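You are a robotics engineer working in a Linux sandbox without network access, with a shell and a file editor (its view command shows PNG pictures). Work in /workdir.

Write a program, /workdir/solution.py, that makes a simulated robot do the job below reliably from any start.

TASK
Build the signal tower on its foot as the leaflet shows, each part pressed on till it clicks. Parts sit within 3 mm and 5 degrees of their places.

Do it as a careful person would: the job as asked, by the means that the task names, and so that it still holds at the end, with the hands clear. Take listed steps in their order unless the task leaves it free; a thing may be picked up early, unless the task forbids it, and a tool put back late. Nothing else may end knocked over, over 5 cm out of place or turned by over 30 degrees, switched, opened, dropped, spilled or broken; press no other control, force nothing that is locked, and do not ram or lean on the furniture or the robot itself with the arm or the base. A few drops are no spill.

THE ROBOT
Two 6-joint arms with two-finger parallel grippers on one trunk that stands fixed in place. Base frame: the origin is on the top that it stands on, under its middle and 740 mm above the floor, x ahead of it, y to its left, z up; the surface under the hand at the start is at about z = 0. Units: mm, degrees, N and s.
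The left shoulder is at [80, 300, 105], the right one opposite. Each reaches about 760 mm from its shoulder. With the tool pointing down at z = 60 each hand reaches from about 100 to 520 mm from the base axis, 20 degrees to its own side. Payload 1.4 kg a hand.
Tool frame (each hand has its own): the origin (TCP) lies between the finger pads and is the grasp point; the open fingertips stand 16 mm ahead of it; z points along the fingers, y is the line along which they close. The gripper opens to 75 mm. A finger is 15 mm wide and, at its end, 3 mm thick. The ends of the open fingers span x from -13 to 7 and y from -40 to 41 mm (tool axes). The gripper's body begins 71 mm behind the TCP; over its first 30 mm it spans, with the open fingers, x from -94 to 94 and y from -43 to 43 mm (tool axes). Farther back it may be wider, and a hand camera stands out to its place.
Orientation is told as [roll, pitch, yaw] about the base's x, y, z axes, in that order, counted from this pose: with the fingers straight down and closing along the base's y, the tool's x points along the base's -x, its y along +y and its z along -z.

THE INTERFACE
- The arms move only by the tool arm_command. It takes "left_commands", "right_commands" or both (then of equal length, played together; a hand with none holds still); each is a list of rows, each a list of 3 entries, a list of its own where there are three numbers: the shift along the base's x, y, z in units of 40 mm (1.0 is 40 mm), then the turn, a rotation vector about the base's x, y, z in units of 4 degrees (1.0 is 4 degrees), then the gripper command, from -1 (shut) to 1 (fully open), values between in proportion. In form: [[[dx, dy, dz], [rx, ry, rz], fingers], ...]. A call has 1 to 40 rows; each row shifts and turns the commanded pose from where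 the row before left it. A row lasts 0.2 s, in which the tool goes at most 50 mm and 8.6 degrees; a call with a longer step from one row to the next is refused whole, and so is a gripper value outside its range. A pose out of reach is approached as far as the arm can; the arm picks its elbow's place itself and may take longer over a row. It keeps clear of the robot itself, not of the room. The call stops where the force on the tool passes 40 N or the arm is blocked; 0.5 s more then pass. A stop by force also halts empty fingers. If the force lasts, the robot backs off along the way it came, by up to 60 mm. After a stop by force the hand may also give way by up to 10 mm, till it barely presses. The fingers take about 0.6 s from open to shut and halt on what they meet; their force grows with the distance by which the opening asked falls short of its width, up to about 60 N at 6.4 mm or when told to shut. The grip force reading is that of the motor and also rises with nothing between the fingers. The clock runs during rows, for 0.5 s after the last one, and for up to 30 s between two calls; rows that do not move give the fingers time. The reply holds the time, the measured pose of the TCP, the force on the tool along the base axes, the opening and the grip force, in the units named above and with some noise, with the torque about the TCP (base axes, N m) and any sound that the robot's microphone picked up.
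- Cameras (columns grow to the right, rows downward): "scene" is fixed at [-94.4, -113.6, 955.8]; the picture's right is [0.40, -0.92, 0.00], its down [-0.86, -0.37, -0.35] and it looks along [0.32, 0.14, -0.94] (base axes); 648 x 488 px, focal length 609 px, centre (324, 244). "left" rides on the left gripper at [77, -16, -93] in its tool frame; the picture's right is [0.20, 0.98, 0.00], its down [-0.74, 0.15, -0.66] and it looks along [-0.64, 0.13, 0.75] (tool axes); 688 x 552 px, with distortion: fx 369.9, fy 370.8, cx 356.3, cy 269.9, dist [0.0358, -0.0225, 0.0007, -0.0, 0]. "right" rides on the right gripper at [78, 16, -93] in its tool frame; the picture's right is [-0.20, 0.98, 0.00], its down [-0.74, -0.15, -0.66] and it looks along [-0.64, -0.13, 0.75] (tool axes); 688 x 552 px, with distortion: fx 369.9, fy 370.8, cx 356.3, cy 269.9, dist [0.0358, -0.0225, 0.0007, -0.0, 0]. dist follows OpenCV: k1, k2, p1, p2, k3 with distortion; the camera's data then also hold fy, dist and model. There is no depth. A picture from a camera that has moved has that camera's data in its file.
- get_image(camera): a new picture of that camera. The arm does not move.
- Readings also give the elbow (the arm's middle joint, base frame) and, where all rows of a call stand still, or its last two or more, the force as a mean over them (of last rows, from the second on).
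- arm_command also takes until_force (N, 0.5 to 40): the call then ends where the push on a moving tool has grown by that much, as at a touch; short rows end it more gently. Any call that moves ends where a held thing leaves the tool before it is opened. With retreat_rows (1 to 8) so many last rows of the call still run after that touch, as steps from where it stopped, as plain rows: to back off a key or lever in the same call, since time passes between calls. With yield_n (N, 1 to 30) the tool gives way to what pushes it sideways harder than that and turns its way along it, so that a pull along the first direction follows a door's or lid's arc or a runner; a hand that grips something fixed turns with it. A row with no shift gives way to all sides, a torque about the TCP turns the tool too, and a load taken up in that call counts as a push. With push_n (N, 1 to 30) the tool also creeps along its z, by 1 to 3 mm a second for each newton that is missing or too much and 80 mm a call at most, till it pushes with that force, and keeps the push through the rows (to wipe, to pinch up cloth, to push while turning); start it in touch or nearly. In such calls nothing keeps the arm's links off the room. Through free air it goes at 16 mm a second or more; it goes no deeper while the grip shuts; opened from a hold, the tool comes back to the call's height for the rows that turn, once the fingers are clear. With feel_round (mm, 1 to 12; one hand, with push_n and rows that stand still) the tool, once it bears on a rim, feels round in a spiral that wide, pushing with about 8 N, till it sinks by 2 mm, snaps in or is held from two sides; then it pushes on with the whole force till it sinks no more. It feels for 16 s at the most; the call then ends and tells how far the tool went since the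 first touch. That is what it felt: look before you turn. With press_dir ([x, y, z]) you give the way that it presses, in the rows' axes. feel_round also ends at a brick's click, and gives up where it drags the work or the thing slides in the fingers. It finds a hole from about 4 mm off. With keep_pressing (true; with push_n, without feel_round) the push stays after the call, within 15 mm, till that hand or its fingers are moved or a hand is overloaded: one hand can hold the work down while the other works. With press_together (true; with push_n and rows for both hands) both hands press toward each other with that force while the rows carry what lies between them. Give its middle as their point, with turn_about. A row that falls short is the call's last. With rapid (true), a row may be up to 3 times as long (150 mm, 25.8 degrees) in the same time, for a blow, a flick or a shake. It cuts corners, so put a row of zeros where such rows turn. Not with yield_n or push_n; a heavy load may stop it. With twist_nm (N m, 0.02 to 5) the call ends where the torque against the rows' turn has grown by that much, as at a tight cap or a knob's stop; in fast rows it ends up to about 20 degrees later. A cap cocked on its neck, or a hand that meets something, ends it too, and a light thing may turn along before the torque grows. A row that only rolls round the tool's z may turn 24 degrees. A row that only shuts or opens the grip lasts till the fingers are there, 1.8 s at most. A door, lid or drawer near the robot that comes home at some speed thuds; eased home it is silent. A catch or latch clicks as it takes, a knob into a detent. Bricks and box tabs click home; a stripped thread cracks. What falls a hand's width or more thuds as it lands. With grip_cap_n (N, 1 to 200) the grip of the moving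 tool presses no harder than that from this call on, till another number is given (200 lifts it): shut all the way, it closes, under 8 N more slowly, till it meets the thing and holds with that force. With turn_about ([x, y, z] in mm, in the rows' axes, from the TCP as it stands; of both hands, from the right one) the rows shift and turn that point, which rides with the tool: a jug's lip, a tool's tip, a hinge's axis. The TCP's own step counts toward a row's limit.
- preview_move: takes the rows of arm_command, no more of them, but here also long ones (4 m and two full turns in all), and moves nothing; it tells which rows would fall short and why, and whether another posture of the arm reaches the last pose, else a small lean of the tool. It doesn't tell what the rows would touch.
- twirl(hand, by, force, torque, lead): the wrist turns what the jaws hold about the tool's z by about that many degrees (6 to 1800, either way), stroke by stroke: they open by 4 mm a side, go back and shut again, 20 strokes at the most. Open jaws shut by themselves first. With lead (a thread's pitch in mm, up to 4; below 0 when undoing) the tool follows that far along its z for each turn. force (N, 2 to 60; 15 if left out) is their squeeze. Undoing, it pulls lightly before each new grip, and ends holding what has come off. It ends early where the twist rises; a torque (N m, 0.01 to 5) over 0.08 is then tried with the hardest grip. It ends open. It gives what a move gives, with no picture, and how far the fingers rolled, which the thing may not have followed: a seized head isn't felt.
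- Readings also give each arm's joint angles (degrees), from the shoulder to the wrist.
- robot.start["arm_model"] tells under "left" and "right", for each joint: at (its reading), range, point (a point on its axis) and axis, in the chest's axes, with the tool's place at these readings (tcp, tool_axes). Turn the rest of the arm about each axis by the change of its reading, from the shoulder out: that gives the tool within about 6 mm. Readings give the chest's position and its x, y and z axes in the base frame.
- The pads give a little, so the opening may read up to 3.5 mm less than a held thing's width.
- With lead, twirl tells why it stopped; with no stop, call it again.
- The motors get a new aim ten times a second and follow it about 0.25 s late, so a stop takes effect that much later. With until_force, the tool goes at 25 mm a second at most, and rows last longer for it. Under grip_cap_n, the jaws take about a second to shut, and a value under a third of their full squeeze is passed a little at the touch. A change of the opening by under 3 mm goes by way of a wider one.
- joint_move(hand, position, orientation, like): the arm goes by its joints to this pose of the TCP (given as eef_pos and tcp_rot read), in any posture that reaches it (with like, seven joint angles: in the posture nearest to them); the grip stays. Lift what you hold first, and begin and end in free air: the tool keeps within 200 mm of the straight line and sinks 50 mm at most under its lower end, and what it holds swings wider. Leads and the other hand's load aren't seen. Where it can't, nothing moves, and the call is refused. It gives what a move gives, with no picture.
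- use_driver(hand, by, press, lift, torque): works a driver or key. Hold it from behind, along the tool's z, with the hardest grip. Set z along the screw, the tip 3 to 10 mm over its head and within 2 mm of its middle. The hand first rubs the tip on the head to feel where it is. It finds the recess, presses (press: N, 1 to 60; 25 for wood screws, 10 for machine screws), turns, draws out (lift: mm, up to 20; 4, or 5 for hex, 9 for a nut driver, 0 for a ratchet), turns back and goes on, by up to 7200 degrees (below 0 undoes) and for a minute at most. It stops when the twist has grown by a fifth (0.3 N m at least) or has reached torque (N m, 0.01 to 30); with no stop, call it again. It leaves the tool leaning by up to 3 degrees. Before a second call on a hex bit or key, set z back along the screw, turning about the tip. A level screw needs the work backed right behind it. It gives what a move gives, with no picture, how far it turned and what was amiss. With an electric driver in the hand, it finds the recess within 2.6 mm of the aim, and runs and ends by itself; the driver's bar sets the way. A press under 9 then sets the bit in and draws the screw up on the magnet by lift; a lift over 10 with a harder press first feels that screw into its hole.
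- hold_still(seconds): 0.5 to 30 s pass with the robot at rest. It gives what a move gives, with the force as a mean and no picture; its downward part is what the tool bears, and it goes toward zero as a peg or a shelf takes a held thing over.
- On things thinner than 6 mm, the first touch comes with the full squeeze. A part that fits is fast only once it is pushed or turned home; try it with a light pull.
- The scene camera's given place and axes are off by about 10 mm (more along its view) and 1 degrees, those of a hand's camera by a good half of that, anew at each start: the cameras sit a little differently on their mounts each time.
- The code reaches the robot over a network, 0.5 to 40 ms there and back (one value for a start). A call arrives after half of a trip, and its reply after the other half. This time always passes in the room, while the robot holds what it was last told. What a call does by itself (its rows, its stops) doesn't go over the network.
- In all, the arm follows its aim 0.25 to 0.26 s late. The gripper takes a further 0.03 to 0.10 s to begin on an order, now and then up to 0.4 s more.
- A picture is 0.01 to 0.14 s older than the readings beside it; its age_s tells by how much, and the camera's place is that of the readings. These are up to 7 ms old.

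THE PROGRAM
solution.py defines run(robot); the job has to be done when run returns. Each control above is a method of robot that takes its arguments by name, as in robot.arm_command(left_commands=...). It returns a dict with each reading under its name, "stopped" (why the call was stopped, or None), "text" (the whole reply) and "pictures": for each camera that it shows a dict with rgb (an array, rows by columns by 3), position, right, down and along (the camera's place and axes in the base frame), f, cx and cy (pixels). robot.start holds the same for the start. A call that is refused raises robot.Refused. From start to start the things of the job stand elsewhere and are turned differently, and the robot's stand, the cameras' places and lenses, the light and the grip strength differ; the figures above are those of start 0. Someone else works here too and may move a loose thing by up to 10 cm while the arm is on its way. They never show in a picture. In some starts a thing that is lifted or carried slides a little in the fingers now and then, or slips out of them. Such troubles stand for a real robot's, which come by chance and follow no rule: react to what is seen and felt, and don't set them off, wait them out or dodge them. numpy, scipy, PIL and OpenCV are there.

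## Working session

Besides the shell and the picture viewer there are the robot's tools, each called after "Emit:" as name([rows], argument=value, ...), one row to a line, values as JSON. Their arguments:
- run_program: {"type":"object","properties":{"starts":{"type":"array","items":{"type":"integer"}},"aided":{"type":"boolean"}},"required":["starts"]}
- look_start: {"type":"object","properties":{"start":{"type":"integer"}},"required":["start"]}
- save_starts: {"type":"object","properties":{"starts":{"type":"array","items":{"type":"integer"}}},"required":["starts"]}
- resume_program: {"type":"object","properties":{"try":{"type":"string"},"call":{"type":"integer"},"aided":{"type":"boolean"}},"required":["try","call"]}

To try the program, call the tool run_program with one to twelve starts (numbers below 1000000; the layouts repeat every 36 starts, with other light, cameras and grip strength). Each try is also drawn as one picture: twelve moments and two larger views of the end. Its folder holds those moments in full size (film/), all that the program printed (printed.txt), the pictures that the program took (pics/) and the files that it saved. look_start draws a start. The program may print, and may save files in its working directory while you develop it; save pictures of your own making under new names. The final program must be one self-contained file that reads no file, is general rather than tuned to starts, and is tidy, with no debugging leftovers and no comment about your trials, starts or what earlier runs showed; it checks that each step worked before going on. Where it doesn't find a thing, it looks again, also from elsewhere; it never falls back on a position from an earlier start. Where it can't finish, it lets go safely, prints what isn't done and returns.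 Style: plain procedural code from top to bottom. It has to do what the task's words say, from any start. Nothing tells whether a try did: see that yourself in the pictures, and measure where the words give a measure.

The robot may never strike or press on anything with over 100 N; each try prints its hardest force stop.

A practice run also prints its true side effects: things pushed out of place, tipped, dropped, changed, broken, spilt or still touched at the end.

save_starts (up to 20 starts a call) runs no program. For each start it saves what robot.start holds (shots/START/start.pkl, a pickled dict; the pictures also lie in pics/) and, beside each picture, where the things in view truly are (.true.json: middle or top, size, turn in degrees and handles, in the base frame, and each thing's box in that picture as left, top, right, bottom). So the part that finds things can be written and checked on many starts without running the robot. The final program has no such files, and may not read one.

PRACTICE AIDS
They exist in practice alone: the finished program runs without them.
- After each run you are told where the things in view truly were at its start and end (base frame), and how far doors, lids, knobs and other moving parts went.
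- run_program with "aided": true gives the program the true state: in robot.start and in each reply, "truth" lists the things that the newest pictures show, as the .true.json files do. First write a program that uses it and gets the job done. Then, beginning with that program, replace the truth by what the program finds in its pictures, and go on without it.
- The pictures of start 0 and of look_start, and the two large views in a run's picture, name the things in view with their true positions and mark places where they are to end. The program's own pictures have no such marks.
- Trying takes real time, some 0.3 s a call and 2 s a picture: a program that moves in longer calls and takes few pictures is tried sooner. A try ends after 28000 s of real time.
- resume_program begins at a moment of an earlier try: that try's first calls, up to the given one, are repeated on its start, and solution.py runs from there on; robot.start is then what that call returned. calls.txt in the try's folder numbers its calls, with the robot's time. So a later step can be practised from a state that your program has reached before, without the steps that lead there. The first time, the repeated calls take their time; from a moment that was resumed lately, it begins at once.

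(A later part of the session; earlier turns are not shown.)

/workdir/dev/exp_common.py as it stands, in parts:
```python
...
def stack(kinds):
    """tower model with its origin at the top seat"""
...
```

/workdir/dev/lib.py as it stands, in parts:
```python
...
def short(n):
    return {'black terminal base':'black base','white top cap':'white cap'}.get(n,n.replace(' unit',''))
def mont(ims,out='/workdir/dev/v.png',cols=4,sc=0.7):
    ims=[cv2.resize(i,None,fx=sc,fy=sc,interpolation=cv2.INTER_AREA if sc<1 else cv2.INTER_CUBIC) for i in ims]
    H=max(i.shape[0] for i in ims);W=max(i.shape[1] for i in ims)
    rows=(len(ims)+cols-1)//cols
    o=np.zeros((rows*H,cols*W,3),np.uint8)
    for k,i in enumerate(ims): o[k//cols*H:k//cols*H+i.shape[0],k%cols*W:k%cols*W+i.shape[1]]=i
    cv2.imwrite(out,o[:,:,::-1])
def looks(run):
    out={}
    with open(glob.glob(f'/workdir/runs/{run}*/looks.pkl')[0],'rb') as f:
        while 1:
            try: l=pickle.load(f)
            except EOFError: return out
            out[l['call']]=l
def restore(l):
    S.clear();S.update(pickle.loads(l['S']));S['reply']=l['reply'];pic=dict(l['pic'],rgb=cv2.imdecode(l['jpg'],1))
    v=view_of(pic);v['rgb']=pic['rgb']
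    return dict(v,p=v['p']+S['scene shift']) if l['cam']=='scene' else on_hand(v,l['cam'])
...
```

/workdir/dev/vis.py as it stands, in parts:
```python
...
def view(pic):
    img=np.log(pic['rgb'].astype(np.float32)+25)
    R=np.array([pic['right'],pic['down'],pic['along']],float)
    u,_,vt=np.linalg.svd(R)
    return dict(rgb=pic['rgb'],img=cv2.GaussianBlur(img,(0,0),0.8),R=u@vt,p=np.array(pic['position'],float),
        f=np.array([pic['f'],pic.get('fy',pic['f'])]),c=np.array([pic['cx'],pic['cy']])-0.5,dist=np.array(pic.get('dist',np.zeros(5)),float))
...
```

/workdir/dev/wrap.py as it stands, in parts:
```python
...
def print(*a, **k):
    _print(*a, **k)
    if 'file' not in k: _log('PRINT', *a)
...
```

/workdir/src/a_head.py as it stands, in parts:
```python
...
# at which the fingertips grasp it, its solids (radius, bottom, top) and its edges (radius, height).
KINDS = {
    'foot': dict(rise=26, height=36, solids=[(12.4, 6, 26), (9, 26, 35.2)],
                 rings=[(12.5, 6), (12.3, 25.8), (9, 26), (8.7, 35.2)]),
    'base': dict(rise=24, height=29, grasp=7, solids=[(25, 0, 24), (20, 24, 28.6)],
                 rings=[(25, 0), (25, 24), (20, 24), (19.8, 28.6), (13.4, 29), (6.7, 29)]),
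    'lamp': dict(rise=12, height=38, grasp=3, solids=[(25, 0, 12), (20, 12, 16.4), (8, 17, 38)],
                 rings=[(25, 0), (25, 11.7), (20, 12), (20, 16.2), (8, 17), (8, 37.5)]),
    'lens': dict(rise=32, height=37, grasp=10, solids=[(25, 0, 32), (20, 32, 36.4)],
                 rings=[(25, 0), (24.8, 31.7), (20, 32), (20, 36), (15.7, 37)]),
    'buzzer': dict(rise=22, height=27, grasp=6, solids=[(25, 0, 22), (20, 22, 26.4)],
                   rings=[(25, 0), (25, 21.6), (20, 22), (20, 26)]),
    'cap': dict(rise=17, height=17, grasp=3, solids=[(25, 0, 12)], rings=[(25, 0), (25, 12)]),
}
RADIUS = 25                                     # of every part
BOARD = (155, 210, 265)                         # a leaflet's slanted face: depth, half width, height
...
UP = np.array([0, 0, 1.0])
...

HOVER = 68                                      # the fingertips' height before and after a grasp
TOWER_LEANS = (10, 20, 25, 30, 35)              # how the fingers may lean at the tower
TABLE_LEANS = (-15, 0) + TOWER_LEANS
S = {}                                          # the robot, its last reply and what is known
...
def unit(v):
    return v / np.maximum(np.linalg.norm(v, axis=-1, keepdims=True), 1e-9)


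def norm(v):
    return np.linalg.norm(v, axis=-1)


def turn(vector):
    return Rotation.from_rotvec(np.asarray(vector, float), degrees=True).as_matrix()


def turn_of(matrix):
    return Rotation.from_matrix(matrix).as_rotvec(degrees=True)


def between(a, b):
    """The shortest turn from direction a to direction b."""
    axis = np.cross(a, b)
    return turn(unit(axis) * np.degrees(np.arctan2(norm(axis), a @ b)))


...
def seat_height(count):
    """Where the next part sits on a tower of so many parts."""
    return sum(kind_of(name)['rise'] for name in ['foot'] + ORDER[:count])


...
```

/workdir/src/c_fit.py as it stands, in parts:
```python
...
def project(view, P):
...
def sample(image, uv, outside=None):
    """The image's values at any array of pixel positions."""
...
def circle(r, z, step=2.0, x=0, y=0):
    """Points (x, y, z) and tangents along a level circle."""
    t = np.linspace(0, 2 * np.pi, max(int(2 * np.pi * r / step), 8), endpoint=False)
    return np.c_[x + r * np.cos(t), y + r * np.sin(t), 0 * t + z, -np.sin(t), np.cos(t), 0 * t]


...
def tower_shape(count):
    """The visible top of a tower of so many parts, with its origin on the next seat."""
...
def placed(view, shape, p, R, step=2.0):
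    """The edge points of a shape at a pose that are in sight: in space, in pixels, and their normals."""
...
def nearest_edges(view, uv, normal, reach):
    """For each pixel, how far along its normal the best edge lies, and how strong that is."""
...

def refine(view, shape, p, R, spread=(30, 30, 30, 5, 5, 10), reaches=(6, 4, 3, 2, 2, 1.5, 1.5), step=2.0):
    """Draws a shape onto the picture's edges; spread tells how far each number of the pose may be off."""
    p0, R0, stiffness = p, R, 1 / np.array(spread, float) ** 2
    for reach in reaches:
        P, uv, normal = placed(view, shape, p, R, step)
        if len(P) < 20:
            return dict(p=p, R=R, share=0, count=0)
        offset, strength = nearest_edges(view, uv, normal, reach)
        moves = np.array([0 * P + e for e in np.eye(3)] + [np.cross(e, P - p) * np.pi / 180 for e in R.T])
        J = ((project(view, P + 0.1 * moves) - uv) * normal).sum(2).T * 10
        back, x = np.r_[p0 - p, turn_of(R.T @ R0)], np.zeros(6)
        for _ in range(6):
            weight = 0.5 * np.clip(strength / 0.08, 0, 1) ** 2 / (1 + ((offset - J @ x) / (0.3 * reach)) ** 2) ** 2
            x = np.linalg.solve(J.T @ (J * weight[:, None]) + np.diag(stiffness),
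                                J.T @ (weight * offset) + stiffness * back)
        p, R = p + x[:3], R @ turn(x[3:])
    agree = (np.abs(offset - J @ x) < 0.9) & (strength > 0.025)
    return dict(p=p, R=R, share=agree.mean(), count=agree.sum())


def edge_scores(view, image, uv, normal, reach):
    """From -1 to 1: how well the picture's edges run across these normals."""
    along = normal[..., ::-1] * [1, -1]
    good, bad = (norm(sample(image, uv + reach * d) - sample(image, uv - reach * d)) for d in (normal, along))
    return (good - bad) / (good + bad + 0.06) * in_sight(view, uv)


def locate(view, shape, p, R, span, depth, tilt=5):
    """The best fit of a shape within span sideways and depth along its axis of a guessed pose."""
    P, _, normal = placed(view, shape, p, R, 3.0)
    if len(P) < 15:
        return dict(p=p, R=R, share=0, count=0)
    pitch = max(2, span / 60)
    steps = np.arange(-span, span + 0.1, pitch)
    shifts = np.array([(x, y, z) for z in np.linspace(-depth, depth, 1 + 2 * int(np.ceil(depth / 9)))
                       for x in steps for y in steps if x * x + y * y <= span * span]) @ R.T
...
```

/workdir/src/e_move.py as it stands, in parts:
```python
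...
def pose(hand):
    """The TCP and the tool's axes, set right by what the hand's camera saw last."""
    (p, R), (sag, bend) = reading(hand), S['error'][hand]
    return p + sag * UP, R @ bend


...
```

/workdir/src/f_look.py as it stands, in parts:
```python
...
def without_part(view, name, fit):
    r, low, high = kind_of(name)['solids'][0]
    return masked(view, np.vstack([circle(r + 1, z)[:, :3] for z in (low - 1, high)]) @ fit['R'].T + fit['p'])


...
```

```bash
cd /workdir; cp -r src dev/src_v1; cat > dev/t23.py <<'E'
exec(open('/workdir/dev/lib.py').read())
L=looks('016')
# (r,z) maps of edge strength about good fits
acc={}
rs=np.arange(5,27.1,0.25);
def add(key,v,kind,f):
    zs=np.arange(-2,KINDS[kind]['height']+3,0.25)
    t=np.linspace(0,2*np.pi,60,endpoint=False)
    eye=(v['p']-f['p'])@f['R'];a0=np.arctan2(eye[1],eye[0])
    t=a0+np.linspace(-1.9,1.9,50)
    Rr,Z,T=np.meshgrid(rs,zs,t,indexing='ij')
    P=np.stack([Rr*np.cos(T),Rr*np.sin(T),Z],-1);Tn=np.stack([-np.sin(T),np.cos(T),0*T],-1)
    uv=project(v,P@f['R'].T+f['p']);al=unit(project(v,(P+0.2*Tn)@f['R'].T+f['p'])-uv);n=al[...,::-1]*[1,-1]
    g=norm(sample(v['image'],uv+0.5*n)-sample(v['image'],uv-0.5*n));b=norm(sample(v['image'],uv+0.5*al)-sample(v['image'],uv-0.5*al))
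    acc.setdefault(key,[]).append((np.sqrt(g)-np.sqrt(b)).mean(2))
for c,l in L.items():
    if l['cam']=='scene':continue
    v=restore(l);h=l['cam'];held=S['held']
    if held and c<290:
        p,R=pose(h);k=held['name'].split()[-1]
        f=locate(v,KINDS[k],p+R@held['p'],R@held['R'],4,2)
        if f['share']>0.7: add(k,v,k,f)
ims=[]
for k,a in acc.items():
    m=np.mean(a,0);print(k,len(a));m=np.clip(m/m.max(),0,1).T[::-1]
    im=cv2.applyColorMap((255*m).astype(np.uint8),cv2.COLORMAP_INFERNO)[:,:,::-1];im=np.ascontiguousarray(cv2.resize(im,None,fx=5,fy=5,interpolation=cv2.INTER_CUBIC))
    H=im.shape[0]
    for r,z in KINDS[k]['rings']: cv2.circle(im,(int((r-5)*20+2),int(H-(z+2)*20-2)),3,(0,255,255),-1)
    ims.append(im)
mont(ims,cols=3,sc=1)
E
python3 dev/t23.py
```

```text
base 4
lamp 20
lens 15
```

View /workdir/dev/v.png

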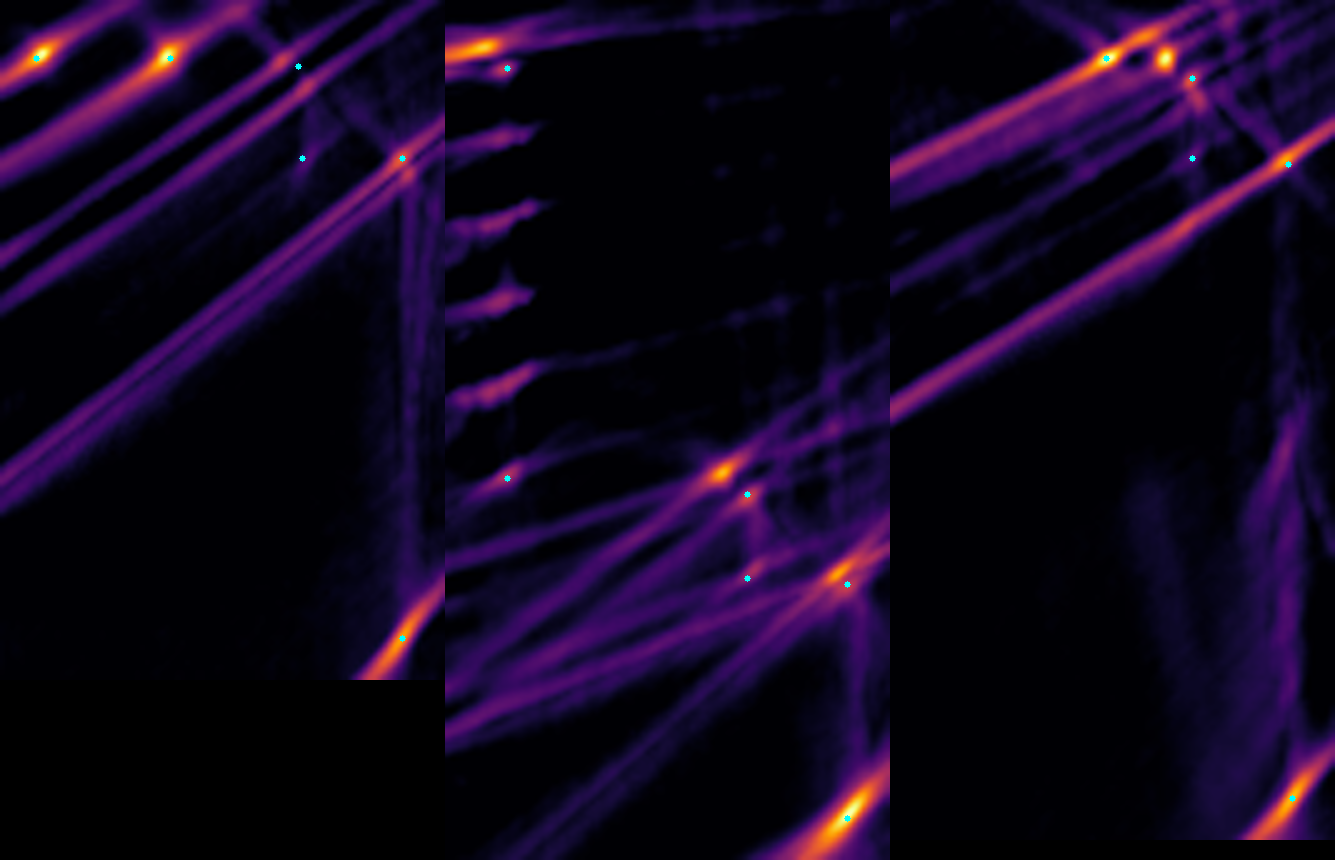

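```bash
cd /workdir; python3 - <<'E'
import re
s=open('src/a_head.py').read()
a=s.index("KINDS = {");b=s.index("RADIUS = 25")
s=s[:a]+'''KINDS = {
    'foot': dict(rise=26, height=36, solids=[(12.4, 6, 26), (9, 26, 35.2)],
                 rings=[(12.5, 6), (12.3, 25.8), (9, 26), (8.7, 35.2)]),
    'base': dict(rise=24, height=29, grasp=5, solids=[(25, 0, 23.6), (20, 24, 27.8), (18.8, 28, 29)],
                 rings=[(25, 0), (24.8, 24), (20, 24), (20, 27.8), (18.8, 29), (13.2, 29), (6.6, 29)]),
    'lamp': dict(rise=12, height=38, grasp=2.5, solids=[(25, 0, 11.6), (20, 12, 15.8), (18.8, 16, 17), (8, 17, 37)],
                 rings=[(25, 0), (24.7, 12), (20, 12), (20, 15.8), (18.8, 17), (8, 17), (8, 37), (7, 38)]),
    'lens': dict(rise=32, height=37, grasp=8, solids=[(24.8, 0, 31.8), (20, 32, 35.8), (18.8, 36, 37)],
                 rings=[(24.9, 0), (24.7, 32), (20, 32), (20, 35.8), (18.8, 37), (15.7, 37)]),
    'buzzer': dict(rise=22, height=27, grasp=4, solids=[(25, 0, 21.6), (20, 22, 25.8), (18.8, 26, 27)],
                   rings=[(25, 0), (24.7, 22), (20, 22), (20, 25.8), (18.8, 27)]),
    'cap': dict(rise=17, height=17, grasp=2.5, solids=[(25, 0, 12)], rings=[(25, 0), (25, 12)]),
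}
'''+s[b:]
open('src/a_head.py','w').write(s)

s=open('src/c_fit.py').read()
a=s.index("def refine(");b=s.index("def edge_scores")
s=s[:a]+'''def refine(view, shape, p, R, guess, spread, step=2.0):
    """Draws a shape onto the picture's edges; spread tells how far each number of the pose may be from the guess."""
    stiffness = 1 / np.array(spread, float) ** 2
    for reach in (2.5, 2, 1.5, 1.5, 1.5):
        P, uv, normal = placed(view, shape, p, R, step)
        if len(P) < 20:
            return dict(p=p, R=R, share=0, score=0)
        offset, strength = nearest_edges(view, uv, normal, reach)
        moves = np.array([0 * P + e for e in np.eye(3)] + [np.cross(e, P - p) * np.pi / 180 for e in R.T])
        J = ((project(view, P + 0.1 * moves) - uv) * normal).sum(2).T * 10
        back, x = np.r_[guess[0] - p, turn_of(R.T @ guess[1])], np.zeros(6)
        for _ in range(6):
            weight = 0.5 * np.clip(strength / 0.1, 0, 1) ** 2 / (1 + ((offset - J @ x) / (0.5 * reach)) ** 2) ** 2
            x = np.linalg.solve(J.T @ (J * weight[:, None]) + np.diag(stiffness),
                                J.T @ (weight * offset) + stiffness * back)
        p, R = p + x[:3], R @ turn(x[3:])
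    miss = np.abs(offset - J @ x)
    votes = np.sqrt(np.minimum(strength / 0.25, 1)) / (1 + (miss / 0.75) ** 2)
    return dict(p=p, R=R, share=np.mean((miss < 0.9) & (strength > 0.025)),
                score=(votes.sum() - 0.3 * stiffness @ (back - x) ** 2) / np.sqrt(len(P)))


'''+s[b:]
a=s.index("def locate(")
s=s[:a]+'''def rough_places(view, shape, p, R, span, depth):
    """The few places within span sideways and depth along its axis where a shape suits the picture best."""
    P, _, normal = placed(view, shape, p, R, 3.0)
    if len(P) < 15:
        return []
    pitch = max(2, span / 60)
    steps = np.arange(-span, span + 0.1, pitch)
    shifts = np.array([(x, y, z) for z in np.linspace(-depth, depth, 1 + 2 * int(np.ceil(depth / 9)))
                       for x in steps for y in steps if x * x + y * y <= span * span]) @ R.T
    pixels = pitch * view['f'][0] / norm(p - view['p'])
    image = cv2.GaussianBlur(view['image'], (0, 0), max(0.35 * pixels, 0.3))
    scores = edge_scores(view, image, project(view, P + shifts[:, None]), normal, max(pixels / 2, 1)).mean(1)
    places = []
    while len(places) < 5 and scores.max() > -1:
        places.append(p + shifts[scores.argmax()])
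        scores[norm(np.cross(p + shifts - places[-1], unit(places[-1] - view['p']))) < 3 * pitch] = -1
    return places


def edge_windows(view):
    """For eight directions and each pixel, the window round it of how much an edge runs across that direction."""
    gx, gy = cv2.Sobel(view['image'], -1, 1, 0, ksize=1), cv2.Sobel(view['image'], -1, 0, 1, ksize=1)
    xx, xy, yy = ((a * b) @ np.ones(3, np.float32) for a, b in ((gx, gx), (gx, gy), (gy, gy)))
    maps = []
    for t in np.arange(8) * np.pi / 4:
        bias = (xx - yy) / 2 * float(np.cos(t)) + xy * float(np.sin(t))
        slope = np.sqrt(np.abs((xx + yy) / 2 + bias)) - np.sqrt(np.abs((xx + yy) / 2 - bias))
        ridge = np.sqrt(np.clip((slope - cv2.GaussianBlur(np.maximum(slope, 0), (0, 0), 2)) / 0.15, 0, 1))
        maps.append(np.pad(cv2.GaussianBlur(ridge, (0, 0), 0.8) * (1 - view['mask']), WINDOW))
    return np.lib.stride_tricks.sliding_window_view(np.array(maps), (2 * WINDOW + 1,) * 2, axis=(1, 2))


def close_poses(view, windows, shape, p, R, depth, tilt):
    """Tries a shape at all distances, tilts and small shifts near a pose: the best (score, p, R) of each distance."""
    P, _, normal = placed(view, shape, p, R, 3.0)
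    if len(P) < 15:
        return []
    direction = np.round(np.arctan2(normal[:, 1], normal[:, 0]) * 8 / np.pi).astype(int) % 8
    steps, middle = np.linspace(-tilt, tilt, 7), P.mean(0)
    spins = steps[1::2] if 'marks' in shape else [0]
    turns = turn([R @ (a, b, c) for a in steps for b in steps for c in spins if np.hypot(a, b) < 1.1 * tilt])
    poses = []
    for far in np.linspace(-depth, depth, 11):
        centre = middle + far * unit(middle - view['p'])
        uv = project(view, centre + (P - middle) @ turns.transpose(0, 2, 1))
        uv = np.clip(uv.round(), 0, np.subtract(view['mask'].shape[::-1], 1)).astype(int)
        scores = np.array([windows[direction, v, u].sum(0) for u, v in uv.transpose(0, 2, 1)])
        k, v, u = np.unravel_index(scores.argmax(), scores.shape)
        ray = unit(centre - view['p'])
        moves = unit(view['R'][:2] - np.outer(view['R'][:2] @ ray, ray))
        shift = np.linalg.solve((project(view, centre + moves) - project(view, centre)).T, [u - WINDOW, v - WINDOW])
        poses.append((scores.max() / np.sqrt(len(P)), centre + shift @ moves + turns[k] @ (p - middle), turns[k] @ R))
    return poses


def locate(view, shape, p, R, span, tilt):
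    """The best fit of a shape that lies within span (mm) and tilt (degrees) of a guessed pose."""
    windows, depth = edge_windows(view), min(span, 18)
    places = rough_places(view, shape, p, R, span, depth) if span > 6 else []
    poses = sum((close_poses(view, windows, shape, place, R, depth, tilt) for place in places + [p]), [])
    fits = [refine(view, shape, *start[1:], (p, R), [span / 4] * 3 + [tilt / 4] * 3)
            for start in sorted(poses, key=lambda start: -start[0])[:5]]
    return max(fits, key=lambda fit: fit['score'], default=dict(p=p, R=R, share=0, score=0))


'''
open('src/c_fit.py','w').write(s)
s=open('src/a_head.py').read()
s=s.replace("\nHOVER = 68","\nWINDOW = 14                                     # pixels that a shape is shifted each way in a close search\nHOVER = 68")
open('src/a_head.py','w').write(s)
E
cat > dev/t24.py <<'E'
exec(open('/workdir/dev/lib.py').read())
L=looks('016')
rng=np.random.default_rng(0)
good=None
for c,l in L.items():
    if l['cam']=='scene' or c>301:continue
    v=restore(l);h=l['cam'];held=S['held']
    if not held: continue
    p,R=pose(h);k=held['name'].split()[-1]
    if c==301: held=good
    t=time.time()
    f=locate(v,KINDS[k],p+R@held['p'],R@held['R'],10,4)
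    good=dict(held,p=(f['p']-p)@R,R=R.T@f['R'])
    out=f"{c} {k} held {np.round(good['p'],1)} {np.round(np.degrees(good['R'][:2,2]),1)} sh {f['share']:.2f} sc {f['score']:.1f} t {time.time()-t:.2f}"
    tt=[x for x in l['truth'] if short(x['name'])==held['name']]
    if tt and norm(np.array(tt[0]['centre'][:2])-[280,-80])<40:
        w=without_part(v,held['name'],f);n=S['built']
        t=time.time();g=locate(w,tower_shape(n),S['foot'][h]+seat_height(n)*UP,np.eye(3),30,6)
        off=(f['p']-g['p'])@between(UP,g['R'][:,2]);x=tt[0]
        tru=np.array(x['centre'])-[280,-80,seat_height(n)+KINDS[k]['height']/2]
        out+=f" | sh {g['share']:.2f} sc {g['score']:.1f} t {time.time()-t:.2f} off {np.round(off,1)} err {np.round(off-tru,1)} tilt {np.degrees(np.arccos(f['R'][:,2]@g['R'][:,2])):.1f}/{x['tilt']}"
    print(out)
E
python3 dev/t24.py; python3 -c "
exec(open('/workdir/dev/lib.py').read())
print([x for x in looks('016')[256]['truth'] if 'red lamp' in x['name']])"
```

```text
19 base held [ 0.3  0.1 23.4] [-18.6   0.4] sh 0.86 sc 11.9 t 0.35
21 base held [ 0.3  0.1 23.4] [-18.5   0.5] sh 0.88 sc 11.8 t 0.33 | sh 0.82 sc 7.4 t 0.74 off [-6.8 24.9 38.3] err [0.2 1.9 1.8] tilt 1.2/1
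23 base held [ 0.3  0.1 23.4] [-18.5   0.4] sh 0.88 sc 11.8 t 0.33 | sh 0.75 sc 7.0 t 0.65 off [ 1.1 -0.1 17.3] err [0.1 0.9 1.8] tilt 0.1/0
26 base held [ 0.2  0.1 23.3] [-18.4   0.4] sh 0.90 sc 12.0 t 0.32 | sh 0.76 sc 7.0 t 0.63 off [-0.2 -0.   9.8] err [-0.2  1.   1.3] tilt 0.3/0
58 lamp held [-1.6 -1.4 18.8] [-20.2  -0.5] sh 0.82 sc 10.8 t 0.33
60 lamp held [-1.3 -1.4 18.5] [-20.4  -0.5] sh 0.83 sc 11.0 t 0.32 | sh 0.82 sc 12.6 t 1.14 off [ 4.3 -4.2 33.5] err [ 0.3 -0.2  0.5] tilt 0.2/0
62 lamp held [-1.3 -1.4 18.4] [-20.4  -0.5] sh 0.82 sc 11.0 t 0.30 | sh 0.81 sc 10.0 t 0.92 off [-0.8 -0.7 14.2] err [-0.8 -0.7  1.2] tilt 0.8/1
66 lamp held [-1.3 -1.4 18.5] [-20.4  -0.6] sh 0.83 sc 11.0 t 0.29 | sh 0.83 sc 9.9 t 0.86 off [-0.9 -0.3  6.3] err [-0.9 -1.3  0.3] tilt 0.7/1
93 lens held [ 1.9 -1.3 26.8] [-20.3   0.1] sh 0.78 sc 11.0 t 0.31
95 lens held [ 2.  -1.4 26.7] [-20.4   0.3] sh 0.80 sc 10.8 t 0.31 | sh 0.82 sc 13.4 t 1.29 off [-0.1 -2.5 52.2] err [-0.1 -0.5  0.7] tilt 0.3/1
97 lens held [ 2.1 -1.5 26.7] [-20.4   0.4] sh 0.83 sc 11.1 t 0.34 | sh 0.83 sc 12.9 t 1.09 off [ 0.9 -0.3 34.3] err [-1.1 -0.3  0.8] tilt 0.1/0
99 lens held [ 2.1 -1.4 26.7] [-20.4   0.3] sh 0.81 sc 11.3 t 0.30 | sh 0.84 sc 10.9 t 0.93 off [-1.6 -0.3 12. ] err [-1.6 -1.3  1.5] tilt 0.7/1
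102 lens held [ 2.1 -1.4 26.6] [-20.5   0.3] sh 0.82 sc 11.5 t 0.31 | sh 0.80 sc 10.6 t 0.85 off [-0.8  0.8  6.2] err [-1.8 -1.2  0.7] tilt 1.1/1
104 lens held [ 2.2 -1.4 26.6] [-20.5   0.2] sh 0.83 sc 11.5 t 0.31 | sh 0.81 sc 10.7 t 0.89 off [ 1.  -0.9  7.5] err [-1.  -0.9  1. ] tilt 0.6/1
106 lens held [ 2.2 -1.4 26.6] [-20.5   0.3] sh 0.84 sc 11.4 t 0.29 | sh 0.82 sc 10.8 t 0.80 off [ 0.2 -0.2  8.4] err [-1.8 -1.2  0.9] tilt 0.5/1
138 lamp held [-0.3  0.3 19.5] [-20.   -0.2] sh 0.83 sc 11.8 t 0.31
140 lamp held [-0.5  0.3 19.6] [-19.9  -0.2] sh 0.83 sc 11.6 t 0.34 | sh 0.83 sc 12.4 t 1.39 off [ 0.7  0.3 28. ] err [ 0.7 -0.7 -1. ] tilt 0.4/0
142 lamp held [-0.4  0.2 19.7] [-20.1  -0.1] sh 0.85 sc 11.8 t 0.33 | sh 0.79 sc 10.8 t 1.00 off [ 0.3  0.  12. ] err [ 1.3 -1.  -2. ] tilt 1.0/1
145 lamp held [-0.4  0.2 19.7] [-20.1  -0. ] sh 0.86 sc 12.0 t 0.33 | sh 0.84 sc 10.8 t 0.94 off [-2.   1.6  8.6] err [-1.   0.6  1.6] tilt 0.6/1
153 lamp held [-0.4  0.3 19.7] [-20.   -0.1] sh 0.89 sc 12.2 t 0.33 | sh 0.83 sc 10.8 t 0.94 off [-1.6 -0.2  7.5] err [-0.6  0.8  1.5] tilt 0.7/1
155 lamp held [-0.4  0.3 19.7] [-20.1  -0.1] sh 0.89 sc 12.2 t 0.33 | sh 0.82 sc 10.6 t 0.96 off [-1.2  0.   7.4] err [-1.2  1.   1.4] tilt 0.7/1
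158 lamp held [-0.4  0.2 19.7] [-20.1  -0. ] sh 0.87 sc 12.0 t 0.33 | sh 0.83 sc 10.7 t 0.94 off [-1.8  1.1  9.6] err [-0.8  1.1  1.6] tilt 0.5/1
177 lens held [-0.1 -1.6 26.4] [-19.9   0.2] sh 0.86 sc 12.2 t 0.35
179 lens held [-0.  -1.5 26.4] [-19.9   0.2] sh 0.81 sc 11.3 t 0.34 | sh 0.77 sc 12.6 t 0.57 off [ 0.  -0.1 54.6] err [-1.  -0.1  1.1] tilt 1.5/2
181 lens held [ 0.2 -1.5 26.2] [-20.    0.2] sh 0.87 sc 11.4 t 0.30 | sh 0.82 sc 12.4 t 0.48 off [-1.8 -0.7 33.6] err [-0.8 -0.7  1.1] tilt 0.4/1
183 lens held [ 0.2 -1.5 26.2] [-20.    0.2] sh 0.85 sc 12.1 t 0.35 | sh 0.82 sc 10.8 t 0.45 off [-2.2 -0.6 11.3] err [-2.2 -1.6  1.8] tilt 0.3/1
185 lens held [ 0.3 -1.5 26.1] [-20.    0.2] sh 0.88 sc 12.1 t 0.33 | sh 0.80 sc 10.3 t 0.43 off [ 0.2 -1.   7.5] err [-1.8 -1.   2. ] tilt 0.4/0
188 lens held [ 0.2 -1.5 26.1] [-20.    0.2] sh 0.90 sc 12.4 t 0.34 | sh 0.81 sc 10.5 t 0.43 off [ 0.8 -1.1  6.7] err [-1.2 -1.1  1.2] tilt nan/0
191 lens held [ 0.3 -1.5 26.1] [-20.    0.2] sh 0.89 sc 12.3 t 0.37 | sh 0.82 sc 10.4 t 0.41 off [ 1.2 -0.2  5.9] err [-0.8 -0.2 -0.6] tilt nan/0
198 lens held [ 0.2 -1.6 26. ] [-19.9   0.3] sh 0.87 sc 12.2 t 0.39 | sh 0.78 sc 10.5 t 0.51 off [-0.6  0.1  7.4] err [-0.6 -0.9 -0.1] tilt nan/1
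248 lamp held [-0.4  0.4 21.2] [-34.1  -0.3] sh 0.85 sc 11.2 t 0.39
250 lamp held [-0.4  0.3 21.3] [-34.3  -0.1] sh 0.87 sc 11.4 t 0.33 | sh 0.86 sc 11.6 t 0.62 off [ 2.1  0.8 26.2] err [ 1.1 -0.2 -0.8] tilt 3.3/3
253 lamp held [-0.3  0.3 21.2] [-34.3  -0.1] sh 0.86 sc 11.2 t 0.32 | sh 0.82 sc 9.8 t 0.44 off [-0.5  0.4 10.5] err [ 1.5 -1.6 -1.5] tilt 1.9/1
256 lamp held [-0.2  0.3 21.1] [-34.3  -0. ] sh 0.85 sc 11.0 t 0.32 | sh 0.76 sc 8.0 t 0.36 off [-0.8  0.7  5.2] err [ 1.2 -1.3 -1.8] tilt 2.1/1
263 lamp held [-0.2  0.3 21.2] [-34.4  -0.1] sh 0.84 sc 10.9 t 0.32 | sh 0.82 sc 8.4 t 0.39 off [ 1.8 -2.3  3.9] err [-0.2 -0.3 -1.1] tilt 3.3/3
265 lamp held [-0.1  0.2 21.1] [-34.4  -0. ] sh 0.85 sc 11.2 t 0.36 | sh 0.81 sc 8.0 t 0.34 off [-1.5  3.8  7.7] err [-1.5  1.8  1.7] tilt 1.1/2
270 lamp held [-0.2  0.3 21.2] [-34.4  -0.1] sh 0.85 sc 11.2 t 0.31 | sh 0.83 sc 8.6 t 0.34 off [ 2.1 -2.8  4.4] err [ 0.1 -0.8 -1.6] tilt 3.7/3
272 lamp held [-0.1  0.3 21.1] [-34.4  -0. ] sh 0.86 sc 11.3 t 0.29 | sh 0.82 sc 8.1 t 0.32 off [-2.6  3.6  7.5] err [-1.6  2.6  1.5] tilt 2.0/2
278 lamp held [-0.3  0.3 21.2] [-34.3  -0.1] sh 0.84 sc 11.1 t 0.29 | sh 0.85 sc 8.6 t 0.36 off [ 1.9 -3.9  5.5] err [-0.1  0.1 -0.5] tilt 5.5/4
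299 lens held [ 1.5 -1.  12.7] [-15.7  -1.2] sh 0.40 sc 5.4 t 0.28
301 lens held [ 1.5 -1.9  8.8] [-10.3  -1.2] sh 0.41 sc 3.6 t 0.17 | sh 0.63 sc 8.8 t 0.53 off [-15.8  20.4  86.1] err [-11.8  15.4  30.6] tilt 64.9/0
[{'name': 'red lamp unit', 'centre': [278.0, -78.0, 164.0], 'size': [50.0, 50.0, 38.0], 'yaw': 155.0, 'tilt': 1, 'foot_top_z': [144.0, 183.0]}]/workdir/dev/t24.py:21: RuntimeWarning: invalid value encountered in arccos
  out+=f" | sh {g['share']:.2f} sc {g['score']:.1f} t {time.time()-t:.2f} off {np.round(off,1)} err {np.round(off-tru,1)} tilt {np.degrees(np.arccos(f['R'][:,2]@g['R'][:,2])):.1f}/{x['tilt']}"
```

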